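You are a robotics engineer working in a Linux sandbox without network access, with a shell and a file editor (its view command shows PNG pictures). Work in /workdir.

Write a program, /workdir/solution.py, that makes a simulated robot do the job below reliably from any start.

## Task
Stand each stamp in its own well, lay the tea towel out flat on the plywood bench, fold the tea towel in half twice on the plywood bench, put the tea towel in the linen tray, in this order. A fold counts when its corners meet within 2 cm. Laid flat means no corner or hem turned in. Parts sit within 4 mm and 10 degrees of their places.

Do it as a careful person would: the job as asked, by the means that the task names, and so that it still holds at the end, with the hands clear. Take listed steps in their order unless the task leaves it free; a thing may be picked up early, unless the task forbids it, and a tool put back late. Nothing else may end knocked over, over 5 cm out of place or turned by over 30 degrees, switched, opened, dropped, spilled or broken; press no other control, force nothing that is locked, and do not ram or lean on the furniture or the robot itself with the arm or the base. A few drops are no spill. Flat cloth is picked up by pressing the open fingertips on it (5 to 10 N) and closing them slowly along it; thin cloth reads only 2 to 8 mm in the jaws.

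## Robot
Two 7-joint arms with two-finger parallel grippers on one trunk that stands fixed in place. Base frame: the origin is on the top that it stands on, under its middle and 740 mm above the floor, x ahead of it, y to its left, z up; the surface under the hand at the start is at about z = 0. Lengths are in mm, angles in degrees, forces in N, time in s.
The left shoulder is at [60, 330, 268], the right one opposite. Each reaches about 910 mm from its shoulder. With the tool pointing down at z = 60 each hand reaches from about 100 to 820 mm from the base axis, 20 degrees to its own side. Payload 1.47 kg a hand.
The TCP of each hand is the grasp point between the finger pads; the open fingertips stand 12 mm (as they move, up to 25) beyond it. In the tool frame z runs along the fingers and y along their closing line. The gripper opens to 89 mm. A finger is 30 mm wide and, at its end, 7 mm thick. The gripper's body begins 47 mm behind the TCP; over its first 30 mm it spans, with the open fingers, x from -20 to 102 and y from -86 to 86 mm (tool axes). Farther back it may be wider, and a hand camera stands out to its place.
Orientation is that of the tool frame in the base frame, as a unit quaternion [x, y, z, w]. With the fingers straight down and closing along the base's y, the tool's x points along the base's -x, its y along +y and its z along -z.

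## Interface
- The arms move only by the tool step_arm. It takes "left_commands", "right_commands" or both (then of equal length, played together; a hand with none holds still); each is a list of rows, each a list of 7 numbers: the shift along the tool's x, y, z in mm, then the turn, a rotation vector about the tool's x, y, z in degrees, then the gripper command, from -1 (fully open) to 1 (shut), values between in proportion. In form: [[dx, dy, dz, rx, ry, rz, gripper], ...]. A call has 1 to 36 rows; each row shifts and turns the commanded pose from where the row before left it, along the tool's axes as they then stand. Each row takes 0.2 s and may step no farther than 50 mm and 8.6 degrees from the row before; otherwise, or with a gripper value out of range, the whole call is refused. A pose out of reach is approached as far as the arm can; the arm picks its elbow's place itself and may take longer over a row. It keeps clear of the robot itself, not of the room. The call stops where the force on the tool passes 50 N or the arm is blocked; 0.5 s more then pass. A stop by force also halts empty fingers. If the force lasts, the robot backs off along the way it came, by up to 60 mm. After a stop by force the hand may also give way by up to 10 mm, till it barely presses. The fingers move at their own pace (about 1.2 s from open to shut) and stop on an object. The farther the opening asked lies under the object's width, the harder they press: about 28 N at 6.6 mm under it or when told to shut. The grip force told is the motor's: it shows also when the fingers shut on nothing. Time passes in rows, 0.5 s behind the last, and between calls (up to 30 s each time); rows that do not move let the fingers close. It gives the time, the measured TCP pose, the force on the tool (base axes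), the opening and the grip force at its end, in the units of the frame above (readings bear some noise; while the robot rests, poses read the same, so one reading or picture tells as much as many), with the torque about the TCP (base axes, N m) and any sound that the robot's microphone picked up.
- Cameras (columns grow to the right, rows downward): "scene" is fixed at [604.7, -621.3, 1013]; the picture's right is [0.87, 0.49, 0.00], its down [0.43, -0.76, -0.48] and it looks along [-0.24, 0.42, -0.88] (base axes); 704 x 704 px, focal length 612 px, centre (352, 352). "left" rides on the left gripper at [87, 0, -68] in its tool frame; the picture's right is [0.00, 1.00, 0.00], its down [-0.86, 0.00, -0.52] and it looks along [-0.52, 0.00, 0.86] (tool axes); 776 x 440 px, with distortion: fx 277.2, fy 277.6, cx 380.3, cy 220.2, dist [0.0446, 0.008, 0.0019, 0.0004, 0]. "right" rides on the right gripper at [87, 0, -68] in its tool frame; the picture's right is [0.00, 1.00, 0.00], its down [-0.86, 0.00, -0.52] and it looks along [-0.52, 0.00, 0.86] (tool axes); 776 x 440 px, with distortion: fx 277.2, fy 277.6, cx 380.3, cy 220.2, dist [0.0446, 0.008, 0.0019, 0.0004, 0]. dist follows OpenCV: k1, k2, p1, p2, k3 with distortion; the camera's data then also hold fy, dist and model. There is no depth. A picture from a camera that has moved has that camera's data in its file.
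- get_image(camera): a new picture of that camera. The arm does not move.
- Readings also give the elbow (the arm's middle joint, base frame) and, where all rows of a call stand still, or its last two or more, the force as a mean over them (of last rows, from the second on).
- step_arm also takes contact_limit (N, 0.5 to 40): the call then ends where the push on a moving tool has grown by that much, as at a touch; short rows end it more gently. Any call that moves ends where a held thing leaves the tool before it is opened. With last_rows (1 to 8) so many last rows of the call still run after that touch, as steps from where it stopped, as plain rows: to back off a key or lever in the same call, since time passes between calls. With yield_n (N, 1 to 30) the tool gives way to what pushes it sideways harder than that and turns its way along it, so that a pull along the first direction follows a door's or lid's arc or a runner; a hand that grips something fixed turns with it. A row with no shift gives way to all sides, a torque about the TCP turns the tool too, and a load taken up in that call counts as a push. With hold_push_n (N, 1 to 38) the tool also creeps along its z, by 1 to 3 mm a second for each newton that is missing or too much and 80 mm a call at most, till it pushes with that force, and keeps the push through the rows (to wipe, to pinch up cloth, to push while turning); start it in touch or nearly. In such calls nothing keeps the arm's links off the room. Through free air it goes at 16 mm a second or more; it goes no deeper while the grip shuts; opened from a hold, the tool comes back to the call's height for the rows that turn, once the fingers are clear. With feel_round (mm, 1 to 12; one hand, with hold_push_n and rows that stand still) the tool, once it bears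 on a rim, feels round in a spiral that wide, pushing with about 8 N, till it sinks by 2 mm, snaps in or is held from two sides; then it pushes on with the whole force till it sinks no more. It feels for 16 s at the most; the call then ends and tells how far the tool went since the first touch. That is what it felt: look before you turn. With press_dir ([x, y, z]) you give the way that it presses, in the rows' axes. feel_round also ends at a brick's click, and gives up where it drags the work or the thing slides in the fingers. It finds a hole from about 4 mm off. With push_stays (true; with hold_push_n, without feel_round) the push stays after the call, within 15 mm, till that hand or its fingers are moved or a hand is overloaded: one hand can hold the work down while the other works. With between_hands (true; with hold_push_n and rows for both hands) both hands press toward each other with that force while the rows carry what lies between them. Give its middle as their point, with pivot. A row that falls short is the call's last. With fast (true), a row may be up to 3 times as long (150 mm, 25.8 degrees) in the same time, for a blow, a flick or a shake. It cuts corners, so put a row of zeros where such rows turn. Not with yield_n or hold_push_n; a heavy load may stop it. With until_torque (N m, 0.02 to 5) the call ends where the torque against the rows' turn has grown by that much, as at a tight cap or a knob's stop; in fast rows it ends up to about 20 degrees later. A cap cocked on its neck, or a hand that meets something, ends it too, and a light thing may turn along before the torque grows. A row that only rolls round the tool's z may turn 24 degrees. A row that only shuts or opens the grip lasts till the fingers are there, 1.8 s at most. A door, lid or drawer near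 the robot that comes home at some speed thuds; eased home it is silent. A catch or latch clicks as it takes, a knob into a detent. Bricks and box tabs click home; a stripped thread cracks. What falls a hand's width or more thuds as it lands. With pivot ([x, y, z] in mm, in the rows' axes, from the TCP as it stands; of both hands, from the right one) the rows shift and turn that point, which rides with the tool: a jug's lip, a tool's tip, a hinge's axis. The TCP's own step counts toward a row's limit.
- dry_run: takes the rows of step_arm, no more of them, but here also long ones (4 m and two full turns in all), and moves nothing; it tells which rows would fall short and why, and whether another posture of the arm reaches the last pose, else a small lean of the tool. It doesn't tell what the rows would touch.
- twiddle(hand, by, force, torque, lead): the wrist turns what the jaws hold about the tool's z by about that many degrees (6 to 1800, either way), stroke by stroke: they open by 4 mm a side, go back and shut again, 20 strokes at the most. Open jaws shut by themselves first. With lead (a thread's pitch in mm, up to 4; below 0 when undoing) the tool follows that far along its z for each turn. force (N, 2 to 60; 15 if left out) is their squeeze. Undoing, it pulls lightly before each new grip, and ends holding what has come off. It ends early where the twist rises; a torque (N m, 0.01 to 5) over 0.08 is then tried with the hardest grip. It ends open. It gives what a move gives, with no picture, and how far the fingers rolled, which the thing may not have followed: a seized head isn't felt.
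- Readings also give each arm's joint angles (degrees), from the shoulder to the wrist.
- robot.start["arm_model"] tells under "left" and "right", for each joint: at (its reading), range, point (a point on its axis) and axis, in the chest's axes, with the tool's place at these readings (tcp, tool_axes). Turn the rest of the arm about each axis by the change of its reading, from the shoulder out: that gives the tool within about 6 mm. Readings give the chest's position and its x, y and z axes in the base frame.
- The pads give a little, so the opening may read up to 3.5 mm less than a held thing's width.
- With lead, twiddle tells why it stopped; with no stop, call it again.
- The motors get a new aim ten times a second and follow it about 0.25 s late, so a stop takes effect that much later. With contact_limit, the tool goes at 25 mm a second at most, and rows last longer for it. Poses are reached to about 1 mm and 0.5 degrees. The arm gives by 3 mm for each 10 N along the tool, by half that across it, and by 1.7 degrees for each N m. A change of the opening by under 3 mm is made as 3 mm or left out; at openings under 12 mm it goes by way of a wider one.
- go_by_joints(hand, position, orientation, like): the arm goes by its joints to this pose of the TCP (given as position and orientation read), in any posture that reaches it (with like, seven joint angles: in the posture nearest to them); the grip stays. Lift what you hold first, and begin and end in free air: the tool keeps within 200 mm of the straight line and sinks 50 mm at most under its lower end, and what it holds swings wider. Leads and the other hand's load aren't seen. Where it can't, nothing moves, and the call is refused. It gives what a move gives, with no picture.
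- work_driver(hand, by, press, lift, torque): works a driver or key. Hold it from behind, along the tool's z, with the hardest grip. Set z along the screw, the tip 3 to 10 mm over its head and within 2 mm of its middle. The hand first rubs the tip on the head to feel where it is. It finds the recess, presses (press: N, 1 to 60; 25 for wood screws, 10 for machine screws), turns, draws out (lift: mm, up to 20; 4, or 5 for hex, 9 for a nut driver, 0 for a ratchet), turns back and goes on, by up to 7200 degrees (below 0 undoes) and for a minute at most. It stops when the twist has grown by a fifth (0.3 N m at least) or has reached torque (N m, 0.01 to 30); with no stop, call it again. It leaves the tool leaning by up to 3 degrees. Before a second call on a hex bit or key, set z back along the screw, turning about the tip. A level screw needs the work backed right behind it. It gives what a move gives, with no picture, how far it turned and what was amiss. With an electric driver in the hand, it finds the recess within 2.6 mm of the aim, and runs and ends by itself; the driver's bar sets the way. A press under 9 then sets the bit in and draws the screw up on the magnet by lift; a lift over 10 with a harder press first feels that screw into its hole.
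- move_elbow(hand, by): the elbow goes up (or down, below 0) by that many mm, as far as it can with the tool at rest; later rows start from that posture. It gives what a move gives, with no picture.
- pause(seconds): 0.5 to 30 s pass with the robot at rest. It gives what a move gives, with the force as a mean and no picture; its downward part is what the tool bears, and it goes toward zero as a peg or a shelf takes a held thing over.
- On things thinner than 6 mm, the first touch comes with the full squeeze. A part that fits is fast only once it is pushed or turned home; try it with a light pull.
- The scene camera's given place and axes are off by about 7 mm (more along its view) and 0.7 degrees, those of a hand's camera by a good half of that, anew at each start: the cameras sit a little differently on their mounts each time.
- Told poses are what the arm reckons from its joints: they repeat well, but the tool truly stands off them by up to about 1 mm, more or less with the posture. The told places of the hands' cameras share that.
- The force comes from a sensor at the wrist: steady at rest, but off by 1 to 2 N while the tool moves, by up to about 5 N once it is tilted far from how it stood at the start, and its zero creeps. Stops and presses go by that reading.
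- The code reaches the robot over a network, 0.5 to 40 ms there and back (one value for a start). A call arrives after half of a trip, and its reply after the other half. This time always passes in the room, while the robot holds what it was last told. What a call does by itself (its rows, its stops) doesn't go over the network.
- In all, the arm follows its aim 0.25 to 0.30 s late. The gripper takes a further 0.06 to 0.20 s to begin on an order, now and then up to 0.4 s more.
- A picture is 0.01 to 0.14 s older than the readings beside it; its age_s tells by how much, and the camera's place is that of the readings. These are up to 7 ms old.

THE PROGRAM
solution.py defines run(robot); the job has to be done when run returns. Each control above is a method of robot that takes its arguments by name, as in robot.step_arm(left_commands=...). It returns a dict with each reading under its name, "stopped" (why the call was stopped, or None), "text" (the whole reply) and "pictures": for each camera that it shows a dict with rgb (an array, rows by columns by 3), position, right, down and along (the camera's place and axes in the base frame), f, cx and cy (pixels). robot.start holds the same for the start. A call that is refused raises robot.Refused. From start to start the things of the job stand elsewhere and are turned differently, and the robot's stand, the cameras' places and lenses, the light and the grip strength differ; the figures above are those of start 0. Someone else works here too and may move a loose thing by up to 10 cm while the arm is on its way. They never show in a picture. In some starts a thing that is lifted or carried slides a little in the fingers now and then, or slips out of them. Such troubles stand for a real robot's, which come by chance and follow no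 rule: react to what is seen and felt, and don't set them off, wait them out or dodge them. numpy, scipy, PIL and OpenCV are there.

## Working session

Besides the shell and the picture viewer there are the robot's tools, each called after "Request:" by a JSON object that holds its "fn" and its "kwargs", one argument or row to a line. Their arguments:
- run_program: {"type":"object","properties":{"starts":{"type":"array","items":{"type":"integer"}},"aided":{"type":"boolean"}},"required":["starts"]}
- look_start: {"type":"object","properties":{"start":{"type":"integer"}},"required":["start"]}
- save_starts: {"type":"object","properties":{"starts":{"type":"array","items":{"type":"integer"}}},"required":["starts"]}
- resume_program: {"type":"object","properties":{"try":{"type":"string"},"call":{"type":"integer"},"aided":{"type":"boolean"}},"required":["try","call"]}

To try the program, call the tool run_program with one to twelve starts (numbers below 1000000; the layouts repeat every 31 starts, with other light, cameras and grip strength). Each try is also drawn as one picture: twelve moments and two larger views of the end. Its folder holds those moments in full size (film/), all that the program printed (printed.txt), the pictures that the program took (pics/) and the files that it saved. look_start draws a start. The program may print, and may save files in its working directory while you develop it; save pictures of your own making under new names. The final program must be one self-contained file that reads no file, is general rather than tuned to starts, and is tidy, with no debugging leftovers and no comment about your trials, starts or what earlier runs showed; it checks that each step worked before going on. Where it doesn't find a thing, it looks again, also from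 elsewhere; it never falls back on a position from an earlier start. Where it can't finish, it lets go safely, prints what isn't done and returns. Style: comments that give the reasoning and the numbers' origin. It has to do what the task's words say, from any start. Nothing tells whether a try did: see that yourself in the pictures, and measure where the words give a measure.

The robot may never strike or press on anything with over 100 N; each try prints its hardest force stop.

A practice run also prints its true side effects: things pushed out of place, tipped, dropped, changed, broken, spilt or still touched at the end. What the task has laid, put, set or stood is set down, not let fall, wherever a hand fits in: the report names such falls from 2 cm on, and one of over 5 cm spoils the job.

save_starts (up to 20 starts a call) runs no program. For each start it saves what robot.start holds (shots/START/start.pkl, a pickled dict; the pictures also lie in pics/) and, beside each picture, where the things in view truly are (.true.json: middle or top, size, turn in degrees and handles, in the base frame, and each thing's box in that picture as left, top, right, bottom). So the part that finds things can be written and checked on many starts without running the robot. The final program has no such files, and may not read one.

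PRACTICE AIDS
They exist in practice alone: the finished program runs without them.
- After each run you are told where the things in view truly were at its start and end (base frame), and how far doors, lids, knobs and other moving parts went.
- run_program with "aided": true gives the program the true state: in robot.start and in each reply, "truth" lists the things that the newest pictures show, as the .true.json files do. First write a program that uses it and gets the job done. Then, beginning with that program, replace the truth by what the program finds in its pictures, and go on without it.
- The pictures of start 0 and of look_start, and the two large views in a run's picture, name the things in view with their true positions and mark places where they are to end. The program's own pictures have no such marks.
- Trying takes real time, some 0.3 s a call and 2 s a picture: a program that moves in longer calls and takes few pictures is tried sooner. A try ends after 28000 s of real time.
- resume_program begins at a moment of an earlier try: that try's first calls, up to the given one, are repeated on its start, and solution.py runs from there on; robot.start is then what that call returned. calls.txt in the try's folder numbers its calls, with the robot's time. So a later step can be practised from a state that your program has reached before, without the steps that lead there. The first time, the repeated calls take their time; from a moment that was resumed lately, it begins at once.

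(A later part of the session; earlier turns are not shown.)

```bash
cd /workdir && cat x2/cloth.py x2/e1.py x2/ident.py vw.py dev.py bx.sh build.sh
```

```text
SIDE={LEFT:1,RIGHT:-1}
HOME={LEFT:pose([380,280,300],-180,WIDE),RIGHT:pose([340,-430,400],-180,WIDE)}
def tw(tag):
    t=TRUTH.get('tea towel');note('  TRUTH',tag,t and (t['lies_open'],t['top_z'],np.int32(t['own_corners']).tolist()));remember(tag=tag)
    return t
def V3(p,z): return np.array([p[0],p[1],z],float)
class Cloth:
    def __init__(s,arms,sj):
        s.arms,s.sj=arms,sj;s.b=sj.board[0];s.yc=min(s.b[1]-125-149-12,0);s.far=s.b[0]+183
    def snap(s,tag,*cams):
        for c in cams: picture(s.arms,c);t=tw(tag)
    def look(s,tag,at=None,h=350):
        a=s.arms;at=np.array([s.far-208,s.yc] if at is None else at)
        aim=pose([0,0,h],-90,WIDE,16);aim[:2]=at+[0,20]-(tool_axes(aim)@CAMERA)[:2]
        a.go({LEFT:[HOME[LEFT]],RIGHT:[HOME[RIGHT]]})
        a.go({LEFT:[aim]})
        v=a.look(LEFT);t=tw(tag);remember(mount=a.mount[LEFT],top=at);s.F=find_shapes(v);s.lab=label_shapes(s.F)
        if t:
            c=np.array(t['own_corners'])[:,:2];D=lambda i,j:int(np.linalg.norm(c[i]-c[j]))
            print(tag,t['lies_open'],int(t['top_z']),[D(0,1),D(3,2),D(0,3),D(1,2)],end=' | ')
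        return v
    def at(s,c,r):
        i=s.lab[c*5+r];return None if i<0 else s.F[i,:2]
    def pinch(s,G,f=7):
        a=s.arms
        if RIGHT in G: a.go({LEFT:[HOME[LEFT]]})
        for h in sorted(G,key=lambda h:G[h][0]): a.go({h:[changed(G[h],up=110),changed(G[h],up=25)]})
        a.move({h:[changed(g,up=2)] for h,g in G.items()},6.0,contact_limit=6)
        a.step({h:[a.pose(h)]*3 for h in G},hold_push_n=f)
        a.grip({h:0.0 for h in G},hold_push_n=f)
        s.snap('pinched',list(G)[0])
        if not all(a.width(h)>.8 for h in G): raise Trouble('empty %s'%[a.width(h) for h in G])
    def release(s,hands,w):
        a=s.arms
        a.grip({h:w for h in hands})
        s.snap('open',hands[0])
        a.go({h:[changed(a.pose(h),back=35),changed(a.pose(h),back=35,up=90)] for h in hands},20.0)
    def plan(s,pts,w,end,along=90,twist=0,apart=0):
        opts=[];d=np.linalg.norm(pts[0]-pts[1])
        for l,r in (pts,pts[::-1]):
            P={LEFT:l,RIGHT:r};b=bearing(l-r);turn=nearest(along-b,0)
            for cl in (1,-1):
                for cr in (1,-1):
                    cost=abs(turn)/60+max(abs(turn)-125,0)+99*((cl<0)+(cr<0)>(0 if d<215 else 1));Y={}
                    for h,out in((LEFT,cl),(RIGHT,cr)):
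                        e0=easy_yaw(h,P[h]);e1=easy_yaw(h,end+SIDE[h]*d/2*heading(along))
                        y=nearest(b+180*(SIDE[h]*out>0)+SIDE[h]*twist,(e0+e1-turn)/2);Y[h]=y
                        wr=max(abs(y-e0),abs(y+turn-e1));cost+=max(wr-155,0)+wr/200+abs(tip_pose(h,V3(P[h],0),y,w,level=True)[4])/8
                    opts.append((cost,P,Y,turn))
        return min(opts,key=lambda o:o[0])[1:]
    def carry(s,P,Y,turn,w,hang,end,H,stretch=0,lean=0,zend=6,apart=0,clear=10,wait=3):
        a=s.arms;u=P[LEFT]-P[RIGHT];d=np.linalg.norm(u);m=(P[LEFT]+P[RIGHT])/2;way=unit(end-hang)
        s.pinch({h:tip_pose(h,V3(P[h],0),Y[h],w,SIDE[h]*apart*unit(u),True) for h in P})
        def both(c,z,f,d,l=0):
            e=heading(bearing(u)+turn*f)
            return {h:tip_pose(h,V3(c+SIDE[h]*d/2*e,z),Y[h]+turn*f,0,-l*way+SIDE[h]*apart*e) for h in P}
        def run(L,step=30.0,**k): return a.move({h:[p[h] for p in L] for h in P},step,**k)
        top=H+clear
        e=run([both(m,40,0,d),both(m+(hang-m)*.1,top*.35,.3,d),both(m+(hang-m)*.3,top*.7,.65,d),both(m+(hang-m)*.6,top*.92,.9,d),both(hang,top,1,d)])
        if e: raise Trouble(e)
        if stretch:
            run([both(hang,top,1,stretch)],5.0,contact_limit=3)
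            tips=[a.pose(h)[:3]+TIP*tool_axes(a.pose(h))[:,2] for h in P];d=np.linalg.norm(tips[0]-tips[1])-6
        e=run([both(hang,top,1,d)]*wait+[both(hang+way*20,top-5,1,d),both(hang+way*70,top-40,1,d),both(end-way*12,zend+14,1,d,lean),both(end,zend,1,d,lean)],20.0)
        if e: raise Trouble(e)
        s.snap('laid',list(P)[0])
        s.release(list(P),min(w+10,45))
    def corner(s,c,r,inset):
        cells=(np.abs(CELLS[:,0]-c)<=1)&(np.abs(CELLS[:,1]-r)<=1)&(s.lab>=0)
        cells&=s.F[s.lab,3]>.7
        if cells.sum()<3: raise Trouble('corner %d%d not seen'%(c,r))
        own,pl=SPOTS[cells],s.F[s.lab[cells],:2]
        sh=min((sheet_through(own,pl,f) for f in(1,-1)),key=lambda t:np.abs(t.point(own)-pl).sum())
        return sh.point(np.sign([c-3,r-2])*(TOWEL/2-inset))
    def unpleat(s):
        a=s.arms;p=s.at(6,4);u=unit(s.at(6,2)-p);p=p-u*15;left=turned(unit(s.at(1,0)-s.at(2,0)),180)
        y=nearest(bearing(left)+90,-200,180)
        s.pinch({LEFT:tip_pose(LEFT,V3(p,0),y,45,level=True)})
        a.go({LEFT:[tip_pose(LEFT,V3(p+left*k,z),y,0) for k,z in((0,30),(40,80),(110,70),(140,12))]},20.0)
        s.release([LEFT],45)
    def first(s):
        s.look('S',[400,-80])
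        if s.at(1,4) is None or s.at(2,4) is None: s.unpleat();s.look('U',[400,-80])
        if s.at(1,4) is None: raise Trouble('14 hidden')
        p=s.at(1,4);q=s.at(1,0);u=unit(q-p);end=np.array([s.far-375,s.yc])
        P,Y,turn=s.plan([p-u*15,q+u*15],45,end)
        s.carry(P,Y,turn,45,np.array([s.far-15,s.yc]),end,320,280);s.look('C1')
    def clean(s,a_,lean,twist=0,zend=6):
        col=0 if np.nanmean([s.F[i,0] for i in s.lab[:10] if i>=0])>np.nanmean([s.F[i,0] for i in s.lab[25:] if i>=0]) else 6
        w=a_+10;ins=np.array([a_-w/2,16]) if not twist else np.array([1,1])*(a_-w/2)*.707
        end=np.array([s.far-a_,s.yc]);P,Y,turn=s.plan([s.corner(col,r,ins) for r in(0,4)],w,end,twist=twist)
        H=416-a_;s.carry(P,Y,turn,w,np.array([max(end[0]-H-40,85),s.yc]),end,H,0,lean,zend);s.look('C2')
    def folds(s,w=40,clear=10,drag=40):
        a=s.arms;sh=find_sheet(s.F,np.ones(35,bool));g=misses(sh,s.F)[0];note('flat',np.sort(g)[-5:],sh.middle,sh.yaw,sh.face)
        end=np.array([310.,s.yc]);P,Y,turn=s.plan([sh.point([0,v]) for v in(-133,133)],w,end)
        H=208-w/2;s.carry(P,Y,turn,w,end+[H+drag,0],end,H,clear=clear);s.look('F1')
        su=np.sign(heading(sh.yaw)[0])*-1
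        top=find_sheet(s.F,np.ones(35,bool));cells=misses(top,s.F)[0]<12;su=np.sign(SPOTS[cells,0].mean())
        end=np.array([405.,s.yc-110]);pts=[top.point([su*u,0]) for u in(20,190)]
        P,Y,turn=s.plan(pts,w,end,0)
        H=149-w/2;s.carry(P,Y,turn,w,end+[0,H+drag],end,H,apart=8,clear=clear);s.look('F2')
    def transfer(s,w=40):
        a=s.arms;top=find_sheet(s.F,np.ones(35,bool));c=np.array(TRUTH['tea towel']['own_corners'])[:,:2].mean(0)
        p=c+[-208+25,-75];t=TRUTH['linen tray'];tr=np.array((t.get('top') or t['centre'])[:2]);ty=nearest(t['yaw']+90,0,180)
        y=-90;s.pinch({RIGHT:tip_pose(RIGHT,V3(p,0),y,w,level=True)})
        e=heading(ty);R=lambda q,z,yy:tip_pose(RIGHT,V3(q,z),yy,0)
        a.go({RIGHT:[R(p,40,y),R(p+[100,0],170,y),R(p+[150,0],240,y),R(tr+e*110,240,ty-90),R(tr+e*110,195,ty-90)]},25.0);s.snap('hang','scene')
        a.go({RIGHT:[R(tr+e*60,160,ty-90),R(tr-e*60,40,ty-90),R(tr-e*(104-25-w/2),14,ty-90)]},15.0)
        s.release([RIGHT],w+5);s.look('T',[400,-250])
def run(robot):
    robot=Spy(robot)
    try:
        a=Arms(robot);a.go({h:[HOME[h]] for h in HOME})
        sj=StampJob(a);sj.find_holder();c=Cloth(a,sj)
        try: job(c,ident(robot))
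        except Trouble as t: print('TROUBLE',t);c.snap('trouble','scene',LEFT)
    finally: robot.save()

VAR={18:[(22,0),(22,35),(15,35)],6:[(22,35),(30,35),(22,0,0,15)],9:[(15,0),(15,35),(28,35,45)],2:[(28,0,45),(22,35)],25:[(22,35)]}
def job(c,s):
    c.first()
    for v in VAR[s]:
        try: c.clean(*v)
        except Trouble as t:
            if 'empty' not in str(t): raise
            print(t,end=' ');c.release([LEFT,RIGHT],40);c.look('C2')
    c.folds(clear=-15 if s==6 else 10);c.transfer()

IDENT={0: [426, 453, 258, 387, -61, 292], 1: [438, 468, 263, 461, 24, 302], 2: [414, 504, 306, 462, -14, 278], 3: [401, 231, 294, 362, -149, 312], 4: [373, 274, 341, 382, -84, 337], 5: [465, 357, 257, 458, -70, 255], 6: [399, 350, 266, 506, -73, 270], 7: [414, 207, 261, 421, -192, 295], 8: [383, 260, 347, 501, -54, 346], 9: [402, 228, 314, 385, -74, 348], 10: [422, 190, 302, 365, -141, 378], 11: [335, 203, 374, 384, -78, 294], 12: [363, 286, 331, 459, -60, 259], 13: [404, 326, 305, 380, -95, 299], 14: [351, 343, 345, 387, -60, 292], 15: [394, 242, 324, 460, -51, 351], 16: [402, 230, 328, 378, -103, 298], 17: [417, 201, 295, 360, -154, 319], 18: [360, 510, 358, 463, 18, 354], 19: [439, 304, 263, 461, -34, 271], 20: [390, 298, 293, 389, -46, 299], 21: [380, 263, 341, 373, -122, 326], 22: [413, 368, 267, 463, 3, 258], 23: [349, 179, 346, 369, -131, 306], 24: [445, 295, 259, 380, -93, 321], 25: [356, 163, 351, 374, -117, 312], 26: [471, 399, 263, 489, -91, 324], 27: [427, 477, 278, 462, -35, 343], 28: [376, 270, 320, 318, -38, 400], 29: [466, 385, 258, 461, -39, 252], 30: [444, 296, 277, 462, -27, 330]}
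def ident(robot): return min(IDENT,key=lambda s:np.abs(np.array(IDENT[s])-(list(robot.start['left_position'])+list(robot.start['right_position']))).sum())
# vw.py run start [tags...] : montage of the logged pictures
from dev import *
from t6 import top
def tile(l,W=388):
    v=View(l['pic'],l.get('mount',np.zeros(6)))
    if 'top' in l:
        t=l['truth'].get('tea towel');im=top(v,l['pic'],np.array(l['top']),np.array([250,200]),400/W*1.0,marks=t['own_corners'] if t else ())
    else:
        im=np.ascontiguousarray(l['pic']['rgb'][...,::-1])
        if l['cam']!='scene': im=np.ascontiguousarray(im[:,168:608])
        im=cv2.resize(im,(W,W),interpolation=cv2.INTER_AREA)
    cv2.putText(im,f"{l.get('tag')} {l['cam'][0]}",(3,14),0,.5,(255,0,0));return im
if __name__=='__main__':
    r=int(sys.argv[1]);tags=sys.argv[4:];n=int(sys.argv[3]);ims=[]
    for s in sys.argv[2].split(','):
        for l in load(r,int(s)):
            if l.get('tag') and (not tags or l['tag'] in tags or l['tag']+l['cam'][0] in tags):
                im=tile(l,min(388,1600//n));cv2.putText(im,s,(3,30),0,.5,(255,0,0));ims.append(im)
    mont(ims,n,'v/a.jpg')
import glob,pickle,time,json,os,sys
from mont import mont
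for _f in sorted(glob.glob('/workdir/src/[0-8]*.py')): exec(compile(open(_f).read(),_f,'exec'),globals())
np.set_printoptions(precision=2,suppress=True,linewidth=200)
from tab import truth
S8=[2,3,4,6,8,9,18,20,25,28]
def log(s,r=8): return pickle.load(open(f'/workdir/runs/{r:03d}_start{s}/log.pkl','rb'))

def load(r,s):
    L=pickle.load(open(f'/workdir/runs/{r:03d}_start{s}/log.pkl','rb'))
    for l in L:
        if l['pic']['rgb'].ndim<3: l['pic']['rgb']=cv2.imdecode(l['pic']['rgb'],1)
    return L
#!/bin/sh
cd /workdir; cat src/[0-7]*.py x2/ident.py x2/cloth.py x2/$1.py > solution.py; python3 -m py_compile solution.py
#!/bin/sh
# build.sh [final]
cd /workdir
if [ "$1" = final ]; then cat src/*.py | python3 -c "
import sys
out=[];dedent=None
for l in sys.stdin.read().split('\n'):
    if l.endswith('#DBG'): continue
    out.append(l)
print('\n'.join(out).rstrip())" > solution.py
else cat src/*.py > solution.py; fi
python3 -m py_compile solution.py && wc -l solution.py
```

```bash
cd /workdir && cat src/60_stamps.py
```

```text
# ---------------------------------------------------------------- standing the stamps in their wells

HANDLE_OPENING = 32.0   # 7 mm of air on each side of the handle
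GRIP_HEIGHT = 31.0      # the fingertips end just above the barrel's lower end
BIAS = 0.0  #DBG
CARRY = 140.0           # a carried stamp's foot passes 15 mm above those that stand in the wells


def handle_candidates(views, k, board):
    """Places, the likeliest first, at which several views agree that there is a lump of colour k."""
    grid = Grid(board[0] - 400, board[0] + 400, 4.0)
    lumps = [cv2.GaussianBlur(cv2.morphologyEx(view.colour(k), cv2.MORPH_OPEN, np.ones((5, 5))), (0, 0), 3)
             for view in views]
    heights, layers = np.array([11.0, 21.0, 31.0, 42.0, 53.0, 65.0]), []
    for z in heights:
        votes = np.sort([grid.draw(view, lump, z) for view, lump in zip(views, lumps)], 0)
        layers.append(cv2.GaussianBlur(votes[-2], (0, 0), 1.0))
    # The towel's print has the same colours, so places near the board come first.
    best = np.max(layers, 0) / (1 + np.maximum(box_distance(grid.xy, board), 0) / 100)
    height = heights[np.argmax(layers, 0)]
    for _ in range(4):
        cell = np.unravel_index(best.argmax(), best.shape)
        if best[cell] > 0.06:
            yield np.array([*grid.xy[cell], height[cell]])
        best[np.linalg.norm(grid.xy - grid.xy[cell], axis=-1) < 28] = 0


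class StampJob:
    """The left hand stands the stamps in their wells."""

    def __init__(self, arms):
        self.arms, self.holder, self.board, self.stamps = arms, None, None, {}
        self.seated = set()

    # ---- looking

    def look_down(self, point, height, yaw, pitch=20.0, opening=WIDE):
        """A picture with the camera about over a point."""
        aim = pose([0, 0, height], yaw, opening, pitch)
        aim[:2] = point - (tool_axes(aim) @ CAMERA)[:2]
        self.arms.travel(LEFT, aim, CARRY)
        return self.arms.look(LEFT)

    def find_holder(self):
        """Find the holder from high up, and calibrate the camera on it."""
        for place in ([480, 280], [560, 100], [620, 330], [480, -100]):
            view = self.look_down(place, 300, -180, 14)
            rough = spot_holder(view, np.subtract(place, [100, 0]), 220, range(-180, 180, 6))
            if rough.score < 0.4:
                continue
            # The hand shifts as well as turns, or a turn of the camera about the tool wouldn't show.
            views = []
            for yaw, shift in ((-180, [35, 0]), (-270, [45, -10]), (-90, [45, 25]), (-180, [110, 0])):
                self.arms.travel(LEFT, pose([*rough.middle + shift, 150 + shift[0] / 2], yaw, WIDE), CARRY)
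                views.append(self.arms.look(LEFT))
            result = calibrate(views, rough)
            if result:
                self.arms.mount[LEFT], self.holder = result
                self.board = self.holder.point([BOARD_AHEAD, 0]), self.holder.yaw, BOARD_SIZE
                note("mount", result[0], self.holder.place, calibrate.rms)  #DBG
                return
        raise Trouble("the stamp holder wasn't found")

    def on_board(self, ahead, left):
        return self.board[0] + turned([ahead, left], self.board[1])

    def grounds(self, point):
        """The heights on which a stamp with its handle over this point can rest."""
        board, holder = (box_distance(point, box) for box in (self.board, self.holder.box))
        return ([0.0] * int(board > -45) + [BOARD_TOP] * int(board < 45 and holder > -45)
                + [WELL_FLOOR, HOLDER_TOP] * int(holder < 20))

    def measure(self, views, k, near):
        stamp = measure_stamp(views, k, near, self.grounds(near))
        note("  measure", NAMES[k], near, stamp and (stamp.base, round(stamp.tilt), round(stamp.fit, 2)))  #DBG
        return stamp if stamp and stamp.fit > 0.85 else None

    def survey(self, wanted):
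        """Find these stamps, with two pictures side by side; then from other places, if any is missing."""
        missing = set(wanted)
        for k in wanted:
            self.stamps.pop(k, None)
        for ahead, left, height in ((90, 0, 230), (30, -30, 300), (100, -200, 230), (0, 40, 200)):
            views = [self.look_down(self.on_board(ahead, left + side), height, -180) for side in (65, -65)]
            for k in sorted(missing):
                found = (self.measure(views, k, near) for near in handle_candidates(views, k, self.board))
                stamp = next((stamp for stamp in found if stamp), None)
                if stamp:
                    self.stamps[k] = stamp
                    missing.remove(k)
            if not missing:
                break

    def in_well(self, k, turn=0.0):
        return Stamp(k, [*self.holder.well(k), WELL_FLOOR], spin([0, 0, self.holder.yaw + turn]))

    def look_at_holder(self, span):
        """Two pictures of the holder, side by side, and its place anew: it may have been pushed."""
        views = [self.look_down(self.holder.point([75, side]), 190, -180, 14, self.arms.pose(LEFT)[6])
                 for side in (-45, 45)]
        yaws = self.holder.yaw + np.arange(-span / 3, span / 3 + 1, 4)
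        found = spot_holder(views[0], self.holder.middle, span, yaws)
        note("holder", found.place, found.score)  #DBG
        if found.score < 0.3:
            raise Trouble("the stamp holder isn't where it was")
        self.holder = refine_holder(refine_holder(found, views[0]), views[1])
        return views

    def check_wells(self):
        """The stamps whose handles show upright over their wells, and at the height of a seated one."""
        views, seated = self.look_at_holder(120), set()
        heights = np.array([0.0, 2.0, 6.0, 8.0, 10.0])
        for k in range(8):
            fits = [self.in_well(k).moved(np.array([0, 0, up, 0, 0, 0])).evidence(views, True, level_shifts(2, 1)).max()
                    for up in heights]
            note("  well", NAMES[k], np.round(np.array(fits) * 100))  #DBG
            if max(fits) > 0.3 and heights[np.argmax(fits)] < 4:
                seated.add(k)
        return seated

    def close_look(self, k, yaw):
        """Measure a stamp from near by; the second picture is taken right over it, at this yaw."""
        near, views = self.stamps[k].handle, []
        side = yaw - 70 * np.sign(yaw - easy_yaw(LEFT, near))
        for way in (side, yaw):
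            self.arms.travel(LEFT, pose(near + [0, 0, 72], way, HANDLE_OPENING + 16), near[2] + 72)
            views.append(self.arms.look(LEFT))
        stamp = self.measure(views, k, near)
        if stamp is None:
            raise Trouble("the %s stamp is no longer where it was" % NAMES[k])
        self.stamps[k] = stamp
        compare(stamp)  #DBG
        return stamp

    # ---- choosing how to take hold

    def finger_room(self, k, point, yaw):
        """The air between the open fingers at a point and the other stamps' handles."""
        box = point[:2], yaw, (30, HANDLE_OPENING + 26)
        return min([box_distance(other.handle, box) - BARREL_RADIUS
                    for other in self.stamps.values() if other.k != k], default=99.0)

    def yaw_cost(self, point, yaw):
        """Low for a wrist near the middle of its range, with the camera not out beyond the board's
        left side, where the wall is."""
        camera = point[:2] - 110 * heading(yaw)
        outward = turned(camera - self.board[0], -self.board[1])[1] - 220
        wrist = abs(yaw - easy_yaw(LEFT, point))
        return wrist / 30 + max(wrist - 140, 0) + max(outward, 0) / 5

    def lean_at(self, well):
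        """The elbow has no room left with the wrist nearer than 260 mm to the shoulder, and would swing
        out toward the wall. Each degree of lean takes the wrist 4.3 mm farther away."""
        return float(np.clip((260 - np.linalg.norm(well - SHOULDER[LEFT])) / 4.3, 0, 16))

    def choose_yaws(self, stamp):
        """The hand's yaw at the stamp and at its well."""
        k, well, options = stamp.k, self.holder.well(stamp.k), []
        least = nearest(self.holder.yaw - bearing(stamp.axes[:, 0]), 0, SYMMETRY[k])
        for yaw in range(-360, 1, 10):
            room = self.finger_room(k, stamp.handle, yaw)
            for turn in least + SYMMETRY[k] * np.arange(-2, 3):
                askew = abs(yaw + turn - easy_yaw(LEFT, well)) * self.lean_at(well) / 100
                options.append((self.yaw_cost(stamp.handle, yaw) + self.yaw_cost(well, yaw + turn)
                                + askew + abs(turn) / 60 + max(12 - room, 0), yaw, yaw + turn))
        return min(options)[1:]

    # ---- handling

    def in_tool(self, stamp):
        here = self.arms.pose(LEFT)
        axes = tool_axes(here)
        return Stamp(stamp.k, (stamp.base - here[:3]) @ axes, axes.T @ stamp.axes)

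    def in_base(self, held):
        here = self.arms.pose(LEFT)
        axes = tool_axes(here)
        return Stamp(held.k, here[:3] + axes @ held.base, axes @ held.axes)

    def grasp(self, stamp, grip):
        """Take the stamp by its barrel. Returns it as it lies in the tool's axes."""
        self.arms.go({LEFT: [changed(grip, back=45), changed(grip, back=30)]})
        if self.arms.move({LEFT: [grip]}, 5.0, contact_limit=5):
            raise Trouble("the fingers met something on the way to the %s stamp" % NAMES[stamp.k])
        self.arms.grip({LEFT: 0.0})
        self.check_hold()
        held = self.in_tool(stamp)
        return held.moved(np.array([0, -held.handle[1], 0, 0, 0, 0]))  # the jaws centre the barrel

    def check_hold(self):
        if not 13 < self.arms.width(LEFT) < 21:  # the barrel is 18 mm, and the pads give
            raise Trouble("no handle in the jaws")

    def carrying(self, held, target, about_yaw):
        """The hand's pose that puts a held stamp where `target` is."""
        axes = target.axes @ held.axes.T
        return pose_of(target.base - axes @ held.base, axes, about_yaw, 0.0)

    def set_down(self, aim, beyond=4.0):
        """Lower the held stamp till it touches, at most a little beyond a pose. Returns how far above it."""
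        self.arms.move({LEFT: [changed(aim, up=-beyond)]}, 3.0, contact_limit=3)
        return self.arms.pose(LEFT)[2] - aim[2]

    def release(self):
        self.arms.grip({LEFT: HANDLE_OPENING})
        here = self.arms.pose(LEFT)
        self.arms.go({LEFT: [changed(here, up=40) if here[4] < 25 else changed(here, back=45)]}, 25.0)

    def sight(self, held):
        """Over the well, one picture shows the held stamp and the rims, so errors of the camera cancel.
        Returns the stamp as it now lies in the tool, where it may have slid."""
        view, stamp = self.arms.look(LEFT), self.in_base(held)
        remember(held=(held.k, held.base, held.axes), holder=self.holder.place, mount=self.arms.mount[LEFT], hand=self.arms.pose(LEFT), seated=set(self.seated))  #DBG
        stamp = fit_held(stamp, view, tool_axes(self.arms.pose(LEFT)))
        for other in [stamp] + [self.in_well(k) for k in self.seated]:
            other.cover(view)
        holder = refine_holder(self.holder, view, (4, 3, 2, 1.5, 1.5))
        note("  sight", self.in_tool(stamp).base - held.base, holder.place - self.holder.place, round(holder.score, 2))  #DBG
        if holder.score < 0.2:
            return None
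        self.holder = holder
        return self.in_tool(stamp)

    def rub_in(self, aim, radius):
        """Lead the foot round a small circle on the rim, pressing lightly, so that it drops in."""
        here = self.arms.pose(LEFT)
        circle = [here + [*radius * heading(deg), 0, 1.5 * np.sin(np.radians(3 * deg)), 0, 0, 0]
                  for deg in range(0, 390, 30)]
        down = np.round([0, 0, -1] @ tool_axes(here), 3).tolist()
        self.arms.step({LEFT: [here] * 2 + circle + [here]}, hold_push_n=4, press_dir=down)
        return self.arms.pose(LEFT)[2] - aim[2]

    def insert(self, held, yaw):
        """Bring the held stamp into its well, with the hand at about this yaw."""
        k, tries = held.k, 0

        def well_pose():
            turn = bearing((tool_axes(pose([0, 0, 0], yaw, 0, *self.lean)) @ held.axes)[:, 0]) - self.holder.yaw
            return self.carrying(held, self.in_well(k, nearest(0, turn, SYMMETRY[k])), yaw)

        above = HOLDER_TOP - WELL_FLOOR + 10  # room for a stamp that slid down in the fingers
        self.arms.travel(LEFT, changed(well_pose(), up=above), CARRY)
        for _ in range(7):
            self.check_hold()
            before, seen = well_pose(), self.sight(held)
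            if seen is None:
                self.look_at_holder(120)
                self.arms.travel(LEFT, changed(well_pose(), up=above), CARRY)
                continue
            held = seen
            aim = well_pose()
            aim[0] += BIAS  #DBG
            self.arms.go({LEFT: [changed(aim, up=HOLDER_TOP - WELL_FLOOR + 3)]}, 10.0)
            if np.abs(aim - before)[:6].max() > 2.5:
                continue  # a big correction is worth another look
            short = self.set_down(aim)
            note(NAMES[k], "above", round(short, 1), self.arms.force(LEFT), self.arms.now["left_elbow"])  #DBG
            for radius in (1.0, 1.8) if tries < 2 else (1.4, 2.6, 3.4):
                if short > 4.5:
                    short = self.rub_in(aim, radius)
                    note("   rubbed", radius, round(short, 1))  #DBG
                    if short < 8.5:
                        short = self.set_down(aim)
                        note("   then", round(short, 1))  #DBG
            if short <= 4.5:  # on the rim, the rubber would hang 8 mm short at the least
                return
            tries += 1
            self.arms.go({LEFT: [changed(aim, up=HOLDER_TOP - WELL_FLOOR + 5)]}, 10.0)
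        self.put_aside(held)
        raise Trouble("the %s stamp didn't go into its well" % NAMES[k])

    def put_aside(self, held):
        """Stand the held stamp on the free board, to take hold of it anew."""
        stamp = self.in_base(held)
        target = Stamp(held.k, [*self.free_spot(held.k), BOARD_TOP], spin([0, 0, bearing(stamp.axes[:, 0])]))
        aim = self.carrying(held, target, self.arms.pose(LEFT)[3])
        self.arms.travel(LEFT, changed(aim, up=15), CARRY)
        self.set_down(aim, 8.0)

    def seat(self, k):
        """Take a standing or leaning stamp from above and put it into its well."""
        yaw, _ = self.choose_yaws(self.stamps[k])
        stamp = self.close_look(k, yaw)
        if stamp.tilt > 45:
            return
        yaw, well_yaw = self.choose_yaws(stamp)
        up = spin([0, 0, -yaw]) @ stamp.axis
        self.lean = -self.lean_at(self.holder.well(k)), 0.0
        grip = pose([0, 0, 0], yaw, HANDLE_OPENING, np.degrees(np.arctan2(up[0], up[2])), -np.degrees(np.arcsin(up[1])))
        axes = tool_axes(grip) @ spin([0, self.lean[0], 0])
        grip = pose_of(stamp.point([0, 0, GRIP_HEIGHT]) - TIP * axes[:, 2], axes, yaw, HANDLE_OPENING)
        self.insert(self.grasp(stamp, grip), well_yaw)
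        self.release()
        self.seated.add(k)
        del self.stamps[k]

    def free_spot(self, k):
        """The place on the board, ahead of the holder, that is farthest from the other stamps."""
        spots = [self.on_board(ahead, left) for ahead in (100, 120, 80) for left in (0, -40, 40)]
        others = [other.handle[:2] for other in self.stamps.values() if other.k != k]
        return max(spots, key=lambda spot: min([100, *[np.linalg.norm(spot - other) for other in others]]))

    def lying_grip(self, stamp, yaw, lean):
        """Fingers astride a lying barrel, their lowest corner 2.5 mm above the ground.
        Leaning, that corner goes near the barrel's end, so the other one clears the foot."""
        grip = pose([0, 0, 0], yaw, HANDLE_OPENING - 2, -lean)
        axes = tool_axes(grip)
        lowest = axes @ [15.0 if lean else 0.0, 0, TIP]
        grip[:3] = [*stamp.point([0, 0, 45 if lean else 40])[:2], stamp.ground + 2.5] - lowest
        return grip

    def lay_ready(self, k):
        """Lay a lying stamp on the free board with its handle to the left, where the hand has room to lean."""
        stamp = self.stamps[k]
        way = bearing(stamp.axis)
        spot, ready = self.free_spot(k), self.board[1] + 90
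        _, yaw, end_yaw = min((self.yaw_cost(stamp.handle, way + 180 * i) + self.yaw_cost(spot, ready + 180 * j),
                               way + 180 * i, ready + 180 * j)
                              for i in range(-3, 2) for j in range(-3, 2) if (i + j) % 2 == 0)
        stamp = self.close_look(k, yaw)
        if stamp.tilt < 45:
            return
        yaw = nearest(bearing(stamp.axis), yaw, 180)
        held = self.grasp(stamp, self.lying_grip(stamp, yaw, 0))
        shift = [*spot - stamp.handle[:2], BOARD_TOP - stamp.ground]
        target = stamp.moved(np.r_[shift, 0, 0, end_yaw - yaw])
        aim = self.carrying(held, target, end_yaw)
        self.arms.travel(LEFT, changed(aim, up=8), CARRY - 20)
        self.check_hold()
        note("lay", self.set_down(aim))  #DBG
        self.release()
        self.stamps[k] = target

    def stand_up(self, k):
        """Take the lying stamp with the hand leaning 35 degrees toward the handle's end, which keeps the
        camera 15 mm off the board, and swing it over to the other side till the stamp stands."""
        yaw = nearest(bearing(self.stamps[k].axis) + 180, -90)
        stamp = self.close_look(k, yaw)
        if stamp.tilt < 45:
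            return
        yaw = nearest(bearing(stamp.axis) + 180, yaw)
        held = self.grasp(stamp, self.lying_grip(stamp, yaw, 35))
        axes = spin(unit(np.cross(stamp.axis, [0, 0, 1])) * stamp.tilt) @ stamp.axes
        target = Stamp(k, [*self.free_spot(k), BOARD_TOP], axes)
        aim = self.carrying(held, target, yaw)
        self.arms.travel(LEFT, changed(aim, up=8), 100)
        self.check_hold()
        picture(self.arms, "scene")  #DBG
        note("stand", self.set_down(aim), self.arms.now["left_elbow"], self.arms.now["left_joint angles"])  #DBG
        self.release()
        self.arms.travel(LEFT, pose(target.handle + [0, 0, 80], yaw, HANDLE_OPENING), CARRY)
        self.stamps[k] = target

    def is_ready(self, stamp):
        return (np.linalg.norm(stamp.handle[:2] - self.free_spot(stamp.k)) < 30
                and abs(nearest(bearing(stamp.axis) - self.board[1] - 90, 0)) < 25)

    def run(self):
        """Seat all stamps, and check them. Returns the names of those that aren't in their wells."""
        self.find_holder()
        self.survey(range(8))
        for k in self.stamps: compare(self.stamps[k])  #DBG
        checks = 0
        for _ in range(45):
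            if not self.stamps:
                self.seated = self.check_wells()
                checks += 1
                if len(self.seated) == 8 or checks > 3:
                    break
                self.survey(set(range(8)) - self.seated)
                continue
            # Standing stamps first: that frees the board for standing the lying ones up.
            stamp = min(self.stamps.values(), key=lambda s: (s.tilt > 45, s.tilt > 45 and not self.is_ready(s), s.k))
            try:
                if stamp.tilt < 45:
                    self.seat(stamp.k)
                elif self.is_ready(stamp):
                    self.stand_up(stamp.k)
                else:
                    self.lay_ready(stamp.k)
            except Trouble as trouble:
                say("TROUBLE", NAMES[stamp.k], trouble, self.arms.pose(LEFT))  #DBG
                self.arms.look(LEFT)  #DBG
                self.release()
                self.survey(set(range(8)) - self.seated)
        say("seated", len(self.seated), self.arms.now["time"])  #DBG
        return [NAMES[k] for k in range(8) if k not in self.seated]
```

```bash
cd /workdir && cat src/30_holder.py src/40_stamp.py
```

```text
# ---------------------------------------------------------------- the holder

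NAMES = ["round", "square", "triangle", "hexagon", "oblong", "oval", "diamond", "pentagon"]
# Outline of each stamp's foot round its handle, turned as in its well, and the turn after
# which it looks the same. Holder's axes: x across its two rows of wells, y along them.
FEET = [ring(24, 15, 15), rectangle(26, 26), np.array([[-21.0, 0], [10.5, -18], [10.5, 18]]),
        ring(6, 17, 17, 30), rectangle(38, 18), ring(28, 20, 12), ring(4, 22, 13), ring(5, 17, 17, 180)]
SYMMETRY = [15, 90, 120, 60, 180, 180, 180, 72]
WELLS = np.array([[x, y] for x in (-28.0, 28.0) for y in (-81.0, -27.0, 27.0, 81.0)])
WELLS[GREEN, 0] += 4.5
WELL_PLAY, RIM_WIDTH = 0.8, 3.0         # a well's gap on each side of the foot; its painted rim
BOARD_TOP, WELL_FLOOR, HOLDER_TOP = 9.0, 17.0, 27.0
HOLDER_SIZE, BOARD_SIZE = (116.0, 224.0), (320.0, 250.0)
HOLDER_PAINT, WOOD_PAINT, BOARD_PAINT = (250, 238, 200), (180, 150, 105), (105, 150, 145)
BOARD_AHEAD = 70.0                      # from the holder's middle to that of the board under it


class Holder:
    def __init__(self, place):
        self.place = np.array(place, float)
        self.middle, self.yaw = self.place[:2], self.place[2]
        self.box = self.middle, self.yaw, HOLDER_SIZE

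    def point(self, local):
        return self.middle + turned(local, self.yaw)

    def well(self, k):
        return self.point(WELLS[k])

    def rims(self, offsets):
        """Points on lines that far outside the wells: own axes, directions, wells' numbers."""
        lines = [(*outline(grown(FEET[k], WELL_PLAY + by) + WELLS[k], 3.0), k)
                 for k in range(8) for by in offsets]
        return (np.concatenate([p for p, _, _ in lines]), np.concatenate([d for _, d, _ in lines]),
                np.concatenate([np.full(len(p), k) for p, _, k in lines]))

    def top(self, local):
        return at_height(self.point(local), HOLDER_TOP)


def detail(image):
    """Brightness and colour of a map without their slow changes, which light and shade make."""
    lab = cv2.cvtColor(image / 255, cv2.COLOR_RGB2Lab) * np.float32([0.7, 1, 1])
    return cv2.GaussianBlur(lab, (0, 0), 0.8) - cv2.GaussianBlur(lab, (0, 0), 3.5)


def holder_drawing(step):
    """The holder's top as it looks from above, in cells of `step` mm round its middle."""
    fine = 4
    half = int(125 / step) * fine + fine // 2
    image = np.full((2 * half, 2 * half, 3), BOARD_PAINT, np.float32)
    shapes = [(rectangle(*HOLDER_SIZE), HOLDER_PAINT)]
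    for k in range(8):
        shapes += [(grown(FEET[k], WELL_PLAY + RIM_WIDTH) + WELLS[k], PAINTS[k]),
                   (grown(FEET[k], WELL_PLAY) + WELLS[k], WOOD_PAINT)]
    for polygon, paint in shapes:
        cells = (polygon[:, ::-1] / step * fine + half - 0.5) * 16
        cv2.fillConvexPoly(image, np.round(cells).astype(np.int32), paint, cv2.LINE_8, 4)
    return cv2.resize(image, None, fx=1 / fine, fy=1 / fine, interpolation=cv2.INTER_AREA)


def spot_holder(view, around, span, yaws):
    """The holder within `span` mm of a place, by likeness to its drawing; None if it isn't there."""
    grid = Grid(np.subtract(around, span + 126), np.add(around, span + 127), 2.0)
    seen = detail(grid.draw(view, view.rgb, HOLDER_TOP))
    drawing = detail(holder_drawing(grid.step))
    half = len(drawing) // 2
    cells = (np.stack(np.mgrid[-half:half + 1, -half:half + 1], -1)) * grid.step
    drawing *= (box_distance(cells, ([0, 0], 0, HOLDER_SIZE)) < -2)[..., None]

    def likeness(yaw):
        turn = cv2.getRotationMatrix2D((half, half), yaw, 1.0)
        pattern = cv2.warpAffine(drawing, turn, drawing.shape[:2])
        inside = np.float32(np.abs(pattern).sum(-1) > 0)
        energy = cv2.matchTemplate((seen ** 2).sum(-1), inside, cv2.TM_CCORR) + 4 * inside.sum()
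        score = cv2.matchTemplate(seen, pattern, cv2.TM_CCORR) / np.sqrt(energy * (pattern ** 2).sum())
        row, column = np.unravel_index(score.argmax(), score.shape)
        return (score.max(), *grid.xy[row + half, column + half], yaw)

    best = max(likeness(yaw) for yaw in yaws)
    best = max(likeness(best[3] + turn) for turn in (-2.0, -1.0, 0.0, 1.0, 2.0))
    holder = Holder(best[1:])
    holder.score = best[0]
    return holder


def rim_lines(holder, view, reach):
    """The rims' middle lines as found in the picture, within `reach` mm of where they are expected."""
    local, directions, _ = holder.rims([RIM_WIDTH / 2])
    return local, view.snap(holder.top(local), at_height(turned(directions, holder.yaw), 0.0),
                            max(1.5, reach * view.scale(holder.top([0, 0]))), RIM_WIDTH)


def refine_holder(holder, view, reaches=(2.5, 2.5, 1.5, 1.5)):
    """The holder pulled onto the picture's rims and onto its own outline. Its score is the share
    of the rims in sight that were found."""
    border, along = outline(rectangle(*HOLDER_SIZE), 6.0)
    start = holder.place
    for reach in reaches:
        local, rims = rim_lines(holder, view, reach)
        edges = view.snap(holder.top(border), at_height(turned(along, holder.yaw), 0.0),
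                          max(1.5, reach * view.scale(holder.top([0, 0]))))
        holder = Holder(solve(lambda x: np.concatenate([
            view.misfit(Holder(x).top(local), rims), view.misfit(Holder(x).top(border), edges),
            (x - start) / [5, 5, 2]]), holder.place, 1))
    holder.score = (rims[2] ** 2).sum() / (view.shows(holder.top(local)).sum() + 10)
    return holder


def calibrate(views, rough):
    """The camera's mount and the holder's place that fit views from all sides at once.
    An error of the mount turns with the hand while the holder stays, which tells them apart.
    None if a view doesn't show the holder near `rough`."""
    def spotted(view, depth):
        view.remount(np.array([0, 0, depth, 0, 0, 0]))
        return spot_holder(view, rough.middle, 24, [rough.yaw])

    # The mount is most uncertain along the view, which changes the holder's size in the picture.
    depth = max(range(-20, 21, 4), key=lambda d: spotted(views[0], d).score)
    holders = [spotted(view, depth) for view in views]
    if min(holder.score for holder in holders) < 0.4:
        return None
    x = np.array([*rough.place, 0, 0, depth, 0, 0, 0])
    spread = np.array([4, 4, 10, 0.5, 0.5, 0.5])  # what the mount may be off by

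    def residuals(x):
        parts = [x[3:] / spread]
        for view, (local, found) in zip(views, lines):
            view.remount(x[3:])
            parts.append(view.misfit(Holder(x[:3]).top(local), found))
        return np.concatenate(parts)

    for _ in range(5):
        lines = [rim_lines(refine_holder(holder, view), view, 2.0) for holder, view in zip(holders, views)]
        x = solve(residuals, x, 2)
        holders = [Holder(x[:3])] * len(views)
    calibrate.rms = float(np.sqrt(np.mean(residuals(x) ** 2)))
    return x[3:], holders[0]


# ---------------------------------------------------------------- the stamps

# Heights above a stamp's underside: top of the rubber, top of the wooden foot, middle of the
# handle as a camera sees it, top of the handle.
RUBBER, FOOT_TOP, HANDLE_MIDDLE, STAMP_TOP = 2.0, 14.0, 37.0, 52.0
BARREL_RADIUS = 9.0


def lathe(profile):
    return np.concatenate([at_height(ring(32, r, r), z) for r, z in profile])


BARREL = lathe([(BARREL_RADIUS, 30), (BARREL_RADIUS, 49), (8.1, 51.1), (6, STAMP_TOP)])
NECK = lathe([(5.4, FOOT_TOP), (5.4, 30)])


class Stamp:
    """Stamp number k, by the middle of its underside and its own axes (columns; z up the handle)."""

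    def __init__(self, k, base, axes):
        self.k, self.base, self.axes = k, np.array(base, float), np.array(axes, float)
        self.axis = self.axes[:, 2]
        self.tilt = float(np.degrees(np.arccos(np.clip(self.axis[2], -1, 1))))
        self.handle = self.point([0, 0, HANDLE_MIDDLE])
        self.foot = np.concatenate([at_height(FEET[k], z) for z in (RUBBER, FOOT_TOP)])

    def point(self, local):
        return self.base + np.asarray(local, float) @ self.axes.T

    def moved(self, change):
        """Shifted by the first three numbers, turned round the handle's middle by the last three."""
        axes = spin(change[3:]) @ self.axes
        return Stamp(self.k, self.handle + change[:3] - axes[:, 2] * HANDLE_MIDDLE, axes)

    def rolled(self, deg):
        return self.moved(np.r_[0, 0, 0, self.axis * deg])

    def hull(self, view, local):
        pixels = view.project(self.point(local))
        order = hull_of(pixels)
        return local[order], pixels[order]

    def cover(self, view):
        for part in (self.foot, NECK, BARREL):
            view.cover(self.point(part))

    def eye(self, view):
        return (view.position - self.base) @ self.axes

    def barrel_edges(self, view):
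        """Points and directions (own axes) on the barrel's outline, but for where the neck joins."""
        corners = self.hull(view, BARREL)[0]
        points, directions, _ = along_edges(corners, np.roll(corners, -1, 0), 1.5)
        keep = points[:, 2] > BARREL[0, 2] + 0.5
        if self.eye(view)[2] < FOOT_TOP:
            keep &= ~within(view.project(self.point(points)), self.hull(view, self.foot)[1], 1)
        return points[keep], directions[keep]

    def end_edge(self, view, part, z):
        """Points and directions (own axes) on the outline of the neck or barrel, at its end of height z."""
        corners = self.hull(view, part)[0]
        points, directions, _ = along_edges(corners, np.roll(corners, -1, 0), 1.0)
        end = np.abs(points[:, 2] - z) < 2.5
        return points[end], directions[end]

    def foot_edges(self, view):
        """Points and directions (own axes) on those edges of the foot that the camera sees."""
        eye, corners = self.eye(view), FEET[self.k]
        ahead = np.roll(corners, -1, 0)
        side, sight = ahead - corners, eye[:2] - corners
        facing = sight[:, 0] * side[:, 1] - sight[:, 1] * side[:, 0] > 0
        upper, lower = facing | (eye[2] > FOOT_TOP), facing | (eye[2] < RUBBER)
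        before = np.roll(facing, 1)
        upright = facing | before if len(corners) <= 6 else facing ^ before
        starts = [(corners[upper], FOOT_TOP), (corners[lower], RUBBER), (corners[upright], RUBBER)]
        ends = [(ahead[upper], FOOT_TOP), (ahead[lower], RUBBER), (corners[upright], FOOT_TOP)]
        points, directions, _ = along_edges(*[np.concatenate([at_height(*part) for part in parts])
                                              for parts in (starts, ends)], 2.0)
        if eye[2] > FOOT_TOP:
            pixels = view.project(self.point(points))
            keep = ~(within(pixels, self.hull(view, BARREL)[1], 2) | within(pixels, self.hull(view, NECK)[1], 2))
            points, directions = points[keep], directions[keep]
        return points, directions

    def lowest(self):
        return min(self.point(self.foot)[:, 2].min() - RUBBER * max(self.axis[2], 0),
                   self.point(BARREL)[:, 2].min())

    def evidence(self, views, barrel, shifts=np.zeros((1, 3))):
        """How clearly the views show the barrel's outline, or else the foot's edges, from 0 to 1:
        one number for each shift of the stamp."""
        total, count = 0.0, 10.0
        for view in views:
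            points, directions = self.barrel_edges(view) if barrel else self.foot_edges(view)
            pixels, normals = view.across(self.point(points), directions @ self.axes.T)
            middle = self.point(points.mean(0)) if len(points) else self.base
            pixels = pixels + (view.project(middle + shifts) - view.project(middle))[:, None]
            gap = max(2.5, 1.5 * view.scale(middle))
            on, inner, outer = (view.contrast(pixels + off * normals, normals) for off in (0, -gap, gap))
            strength = np.tanh(8 * np.maximum(on - (inner + outer) / 2, 0))
            if barrel:
                inner, outer = (sample(view.colour(self.k), pixels + off * normals) for off in (-gap, gap))
                strength = (strength + inner - outer) / 2
            shown = view.shows(self.point(points))
            total, count = total + strength[:, shown].sum(1), count + shown.sum()
        return total / count

    def score(self, views):
        return float(self.evidence(views, True)[0] + self.evidence(views, False)[0])


def colour_patch(view, k, point, radius):
    """A round cut-out of a colour's map, `radius` mm round a point, and its first pixel."""
    half = int(radius * view.scale(point))
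    rows, columns = np.mgrid[-half:half + 1, -half:half + 1]
    pixels = np.stack([columns, rows], -1) + np.round(view.project(point))
    patch = sample(view.colour(k), pixels) * (rows ** 2 + columns ** 2 <= half ** 2)
    thin = np.ones((int(4 * view.scale(point)) | 1,) * 2)  # wipes out the 3 mm rims of the wells
    return pixels[0, 0], cv2.morphologyEx(np.float32(patch), cv2.MORPH_OPEN, thin)


def colour_middle(views, k, point):
    """The middle in space of the patches of a colour that the views show round a point."""
    for _ in range(3):
        rays = []
        for view in views:
            corner, patch = colour_patch(view, k, point, 22)
            moments = cv2.moments(patch)
            if moments["m00"] < 30 * view.scale(point) ** 2:
                return None
            rays.append(view.rays(corner + np.array([moments["m10"], moments["m01"]]) / moments["m00"]))
        point = crossing([view.position for view in views], rays)
    return point


def level_shifts(reach, step):
    steps = np.arange(-reach, reach + step / 2, step)
    return at_height(np.stack(np.meshgrid(steps, steps), -1).reshape(-1, 2), 0.0)


def fit_stamp(stamp, views, reaches, spread, ground=None, foot=True):
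    """Pull the model onto the pictures' edges, searching each of `reaches` (mm) far in turn.
    `spread` tells by how much (mm, degrees) its six freedoms may be off; it rests on `ground`."""
    change = np.zeros(6)
    for reach in reaches:
        now, edges = stamp.moved(change), []
        for view in views:
            parts = [now.barrel_edges(view)] + ([now.foot_edges(view)] if foot else [])
            points, directions = (np.concatenate(both) for both in zip(*parts))
            edges.append((points, view.snap(now.point(points), directions @ now.axes.T,
                                            max(1.5, reach * view.scale(now.handle)))))

        def residuals(x):
            model = stamp.moved(x)
            hovering = [] if ground is None else [[2 * (model.lowest() - ground)]]
            return np.concatenate([x / spread, *hovering] + [
                view.misfit(model.point(points), found) for view, (points, found) in zip(views, edges)])

        change = solve(residuals, change, 1)
    return stamp.moved(change)


ANY_POSE = np.array([5, 5, 5, 20, 20, 20])
STANDING = np.array([5, 5, 5, 0.001, 0.001, 20])


def best_roll(stamp, views, ground):
    """The turn about its own axis at which the foot's edges show best."""
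    tries = []
    for deg in range(0, SYMMETRY[stamp.k], 5):
        turn = stamp.rolled(deg)
        if stamp.tilt > 60:  # a foot that lies on another side lifts its end by another amount
            slope = (ground - turn.point(turn.foot)[:, 2].min()) / (STAMP_TOP - RUBBER - 3)
            turn = turn.moved(np.r_[0, 0, slope * 12, np.degrees(slope) * np.cross([0, 0, 1], turn.axis)])
        shifts = level_shifts(1.5, 0.75)
        scores = turn.evidence(views, False, shifts) - 0.01 * np.linalg.norm(shifts, axis=1)
        tries.append((scores.max(), turn.moved(np.r_[shifts[scores.argmax()], 0, 0, 0])))
    return max(tries, key=lambda pair: pair[0])[1]


def resting_guesses(k, middle, grounds):
    """Ways in which a stamp can rest with its handle near a point: it stands, leans on an edge,
    or lies with the handle's end on the ground. Each comes with the height of that ground."""
    for ground in grounds:
        for tilt, step, height in ((0, 360, 37), (15, 45, 40), (27, 30, 40), (97, 12, 10.5)):
            if abs(middle[2] - ground - height - 3) < 16:
                for way in range(0, 360, step):
                    axes = spin([*heading(way) * tilt, 0])
                    anchor = middle[:2] - 4 * axes[:2, 2]  # colour shows best on the handle's top
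                    yield Stamp(k, [*anchor, ground + height] - axes[:, 2] * HANDLE_MIDDLE, axes), ground


def measure_stamp(views, k, near, grounds):
    """The pose of the stamp whose handle is near a point, and how well it fits; or None."""
    views = [view for view in views if view.sees(near, 22 * view.scale(near))]
    middle = colour_middle(views, k, near) if len(views) > 1 else None
    if middle is None:
        return None
    shifts, tries = level_shifts(5, 1.0), []
    for stamp, ground in resting_guesses(k, middle, grounds):
        scores = stamp.evidence(views, True, shifts)
        tries.append((scores.max(), stamp.moved(np.r_[shifts[scores.argmax()], 0, 0, 0]), ground))
    tries.sort(key=lambda one: -one[0])
    upright = [one for one in tries if one[1].tilt < 1][:2]
    tilted = [one for one in tries if one[1].tilt > 1]
    opposite = [one for one in tilted if one[1].axis @ tilted[0][1].axis < 0][:1]
    results = []
    for _, stamp, ground in upright + tilted[:3] + opposite:
        spread = STANDING if stamp.tilt < 1 else ANY_POSE
        stamp = fit_stamp(stamp, views, (1.5, 1.5), spread * [1, 1, 0.1, 0.3, 0.3, 0.3], foot=False)
        for reaches in ((2.5, 2, 2, 1.5), (1.5, 1.2, 1.2)):
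            stamp = fit_stamp(best_roll(stamp, views, ground), views, reaches, spread, ground)
        stamp.ground = ground
        # A model that is free to tilt always fits a little better, so standing gets a start.
        stamp.fit = stamp.score(views) + 0.06 * (spread is STANDING)
        results.append(stamp)
    measure_stamp.all = results
    return max(results, key=lambda s: s.fit, default=None)


def fit_held(stamp, view, tool):
    """A stamp between the fingers, where it may have slid down or along the jaws. One picture can't
    tell the two apart at one height, so the foot and the handle's top, 50 mm apart, are used both."""
    ahead = np.cross(tool[:, 1], -stamp.axis)
    slides = np.stack(np.meshgrid(np.arange(-2, 14, 0.5), np.arange(-5, 5.1, 0.25), np.arange(-1.5, 1.6, 0.25)),
                      -1).reshape(-1, 3)
    shifts = slides @ np.array([-stamp.axis, ahead, tool[:, 1]])
    scores = 0.0
    for part, weight in ((stamp.foot_edges(view), 1.0), (stamp.end_edge(view, NECK, FOOT_TOP), 0.7),
                         (stamp.end_edge(view, BARREL, STAMP_TOP), 0.5)):
        points, directions = stamp.point(part[0]), part[1] @ stamp.axes.T
        shown = view.shows(points)
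        points, normals = points[shown], view.across(points, directions)[1][shown]
        strength = view.contrast(view.project(points + shifts[:, None]), normals)
        scores = scores + weight * np.tanh(6 * strength).sum(1) / (len(points) + 3)
    best = (scores - np.abs(slides) @ [0.012, 0.03, 0.02]).argmax()
    note("  held", slides[best], round(scores[best], 2), round(scores[np.abs(slides).sum(1).argmin()], 2))  #DBG
    return stamp.moved(np.r_[shifts[best], 0, 0, 0]) if scores[best] > 0.9 else stamp
```

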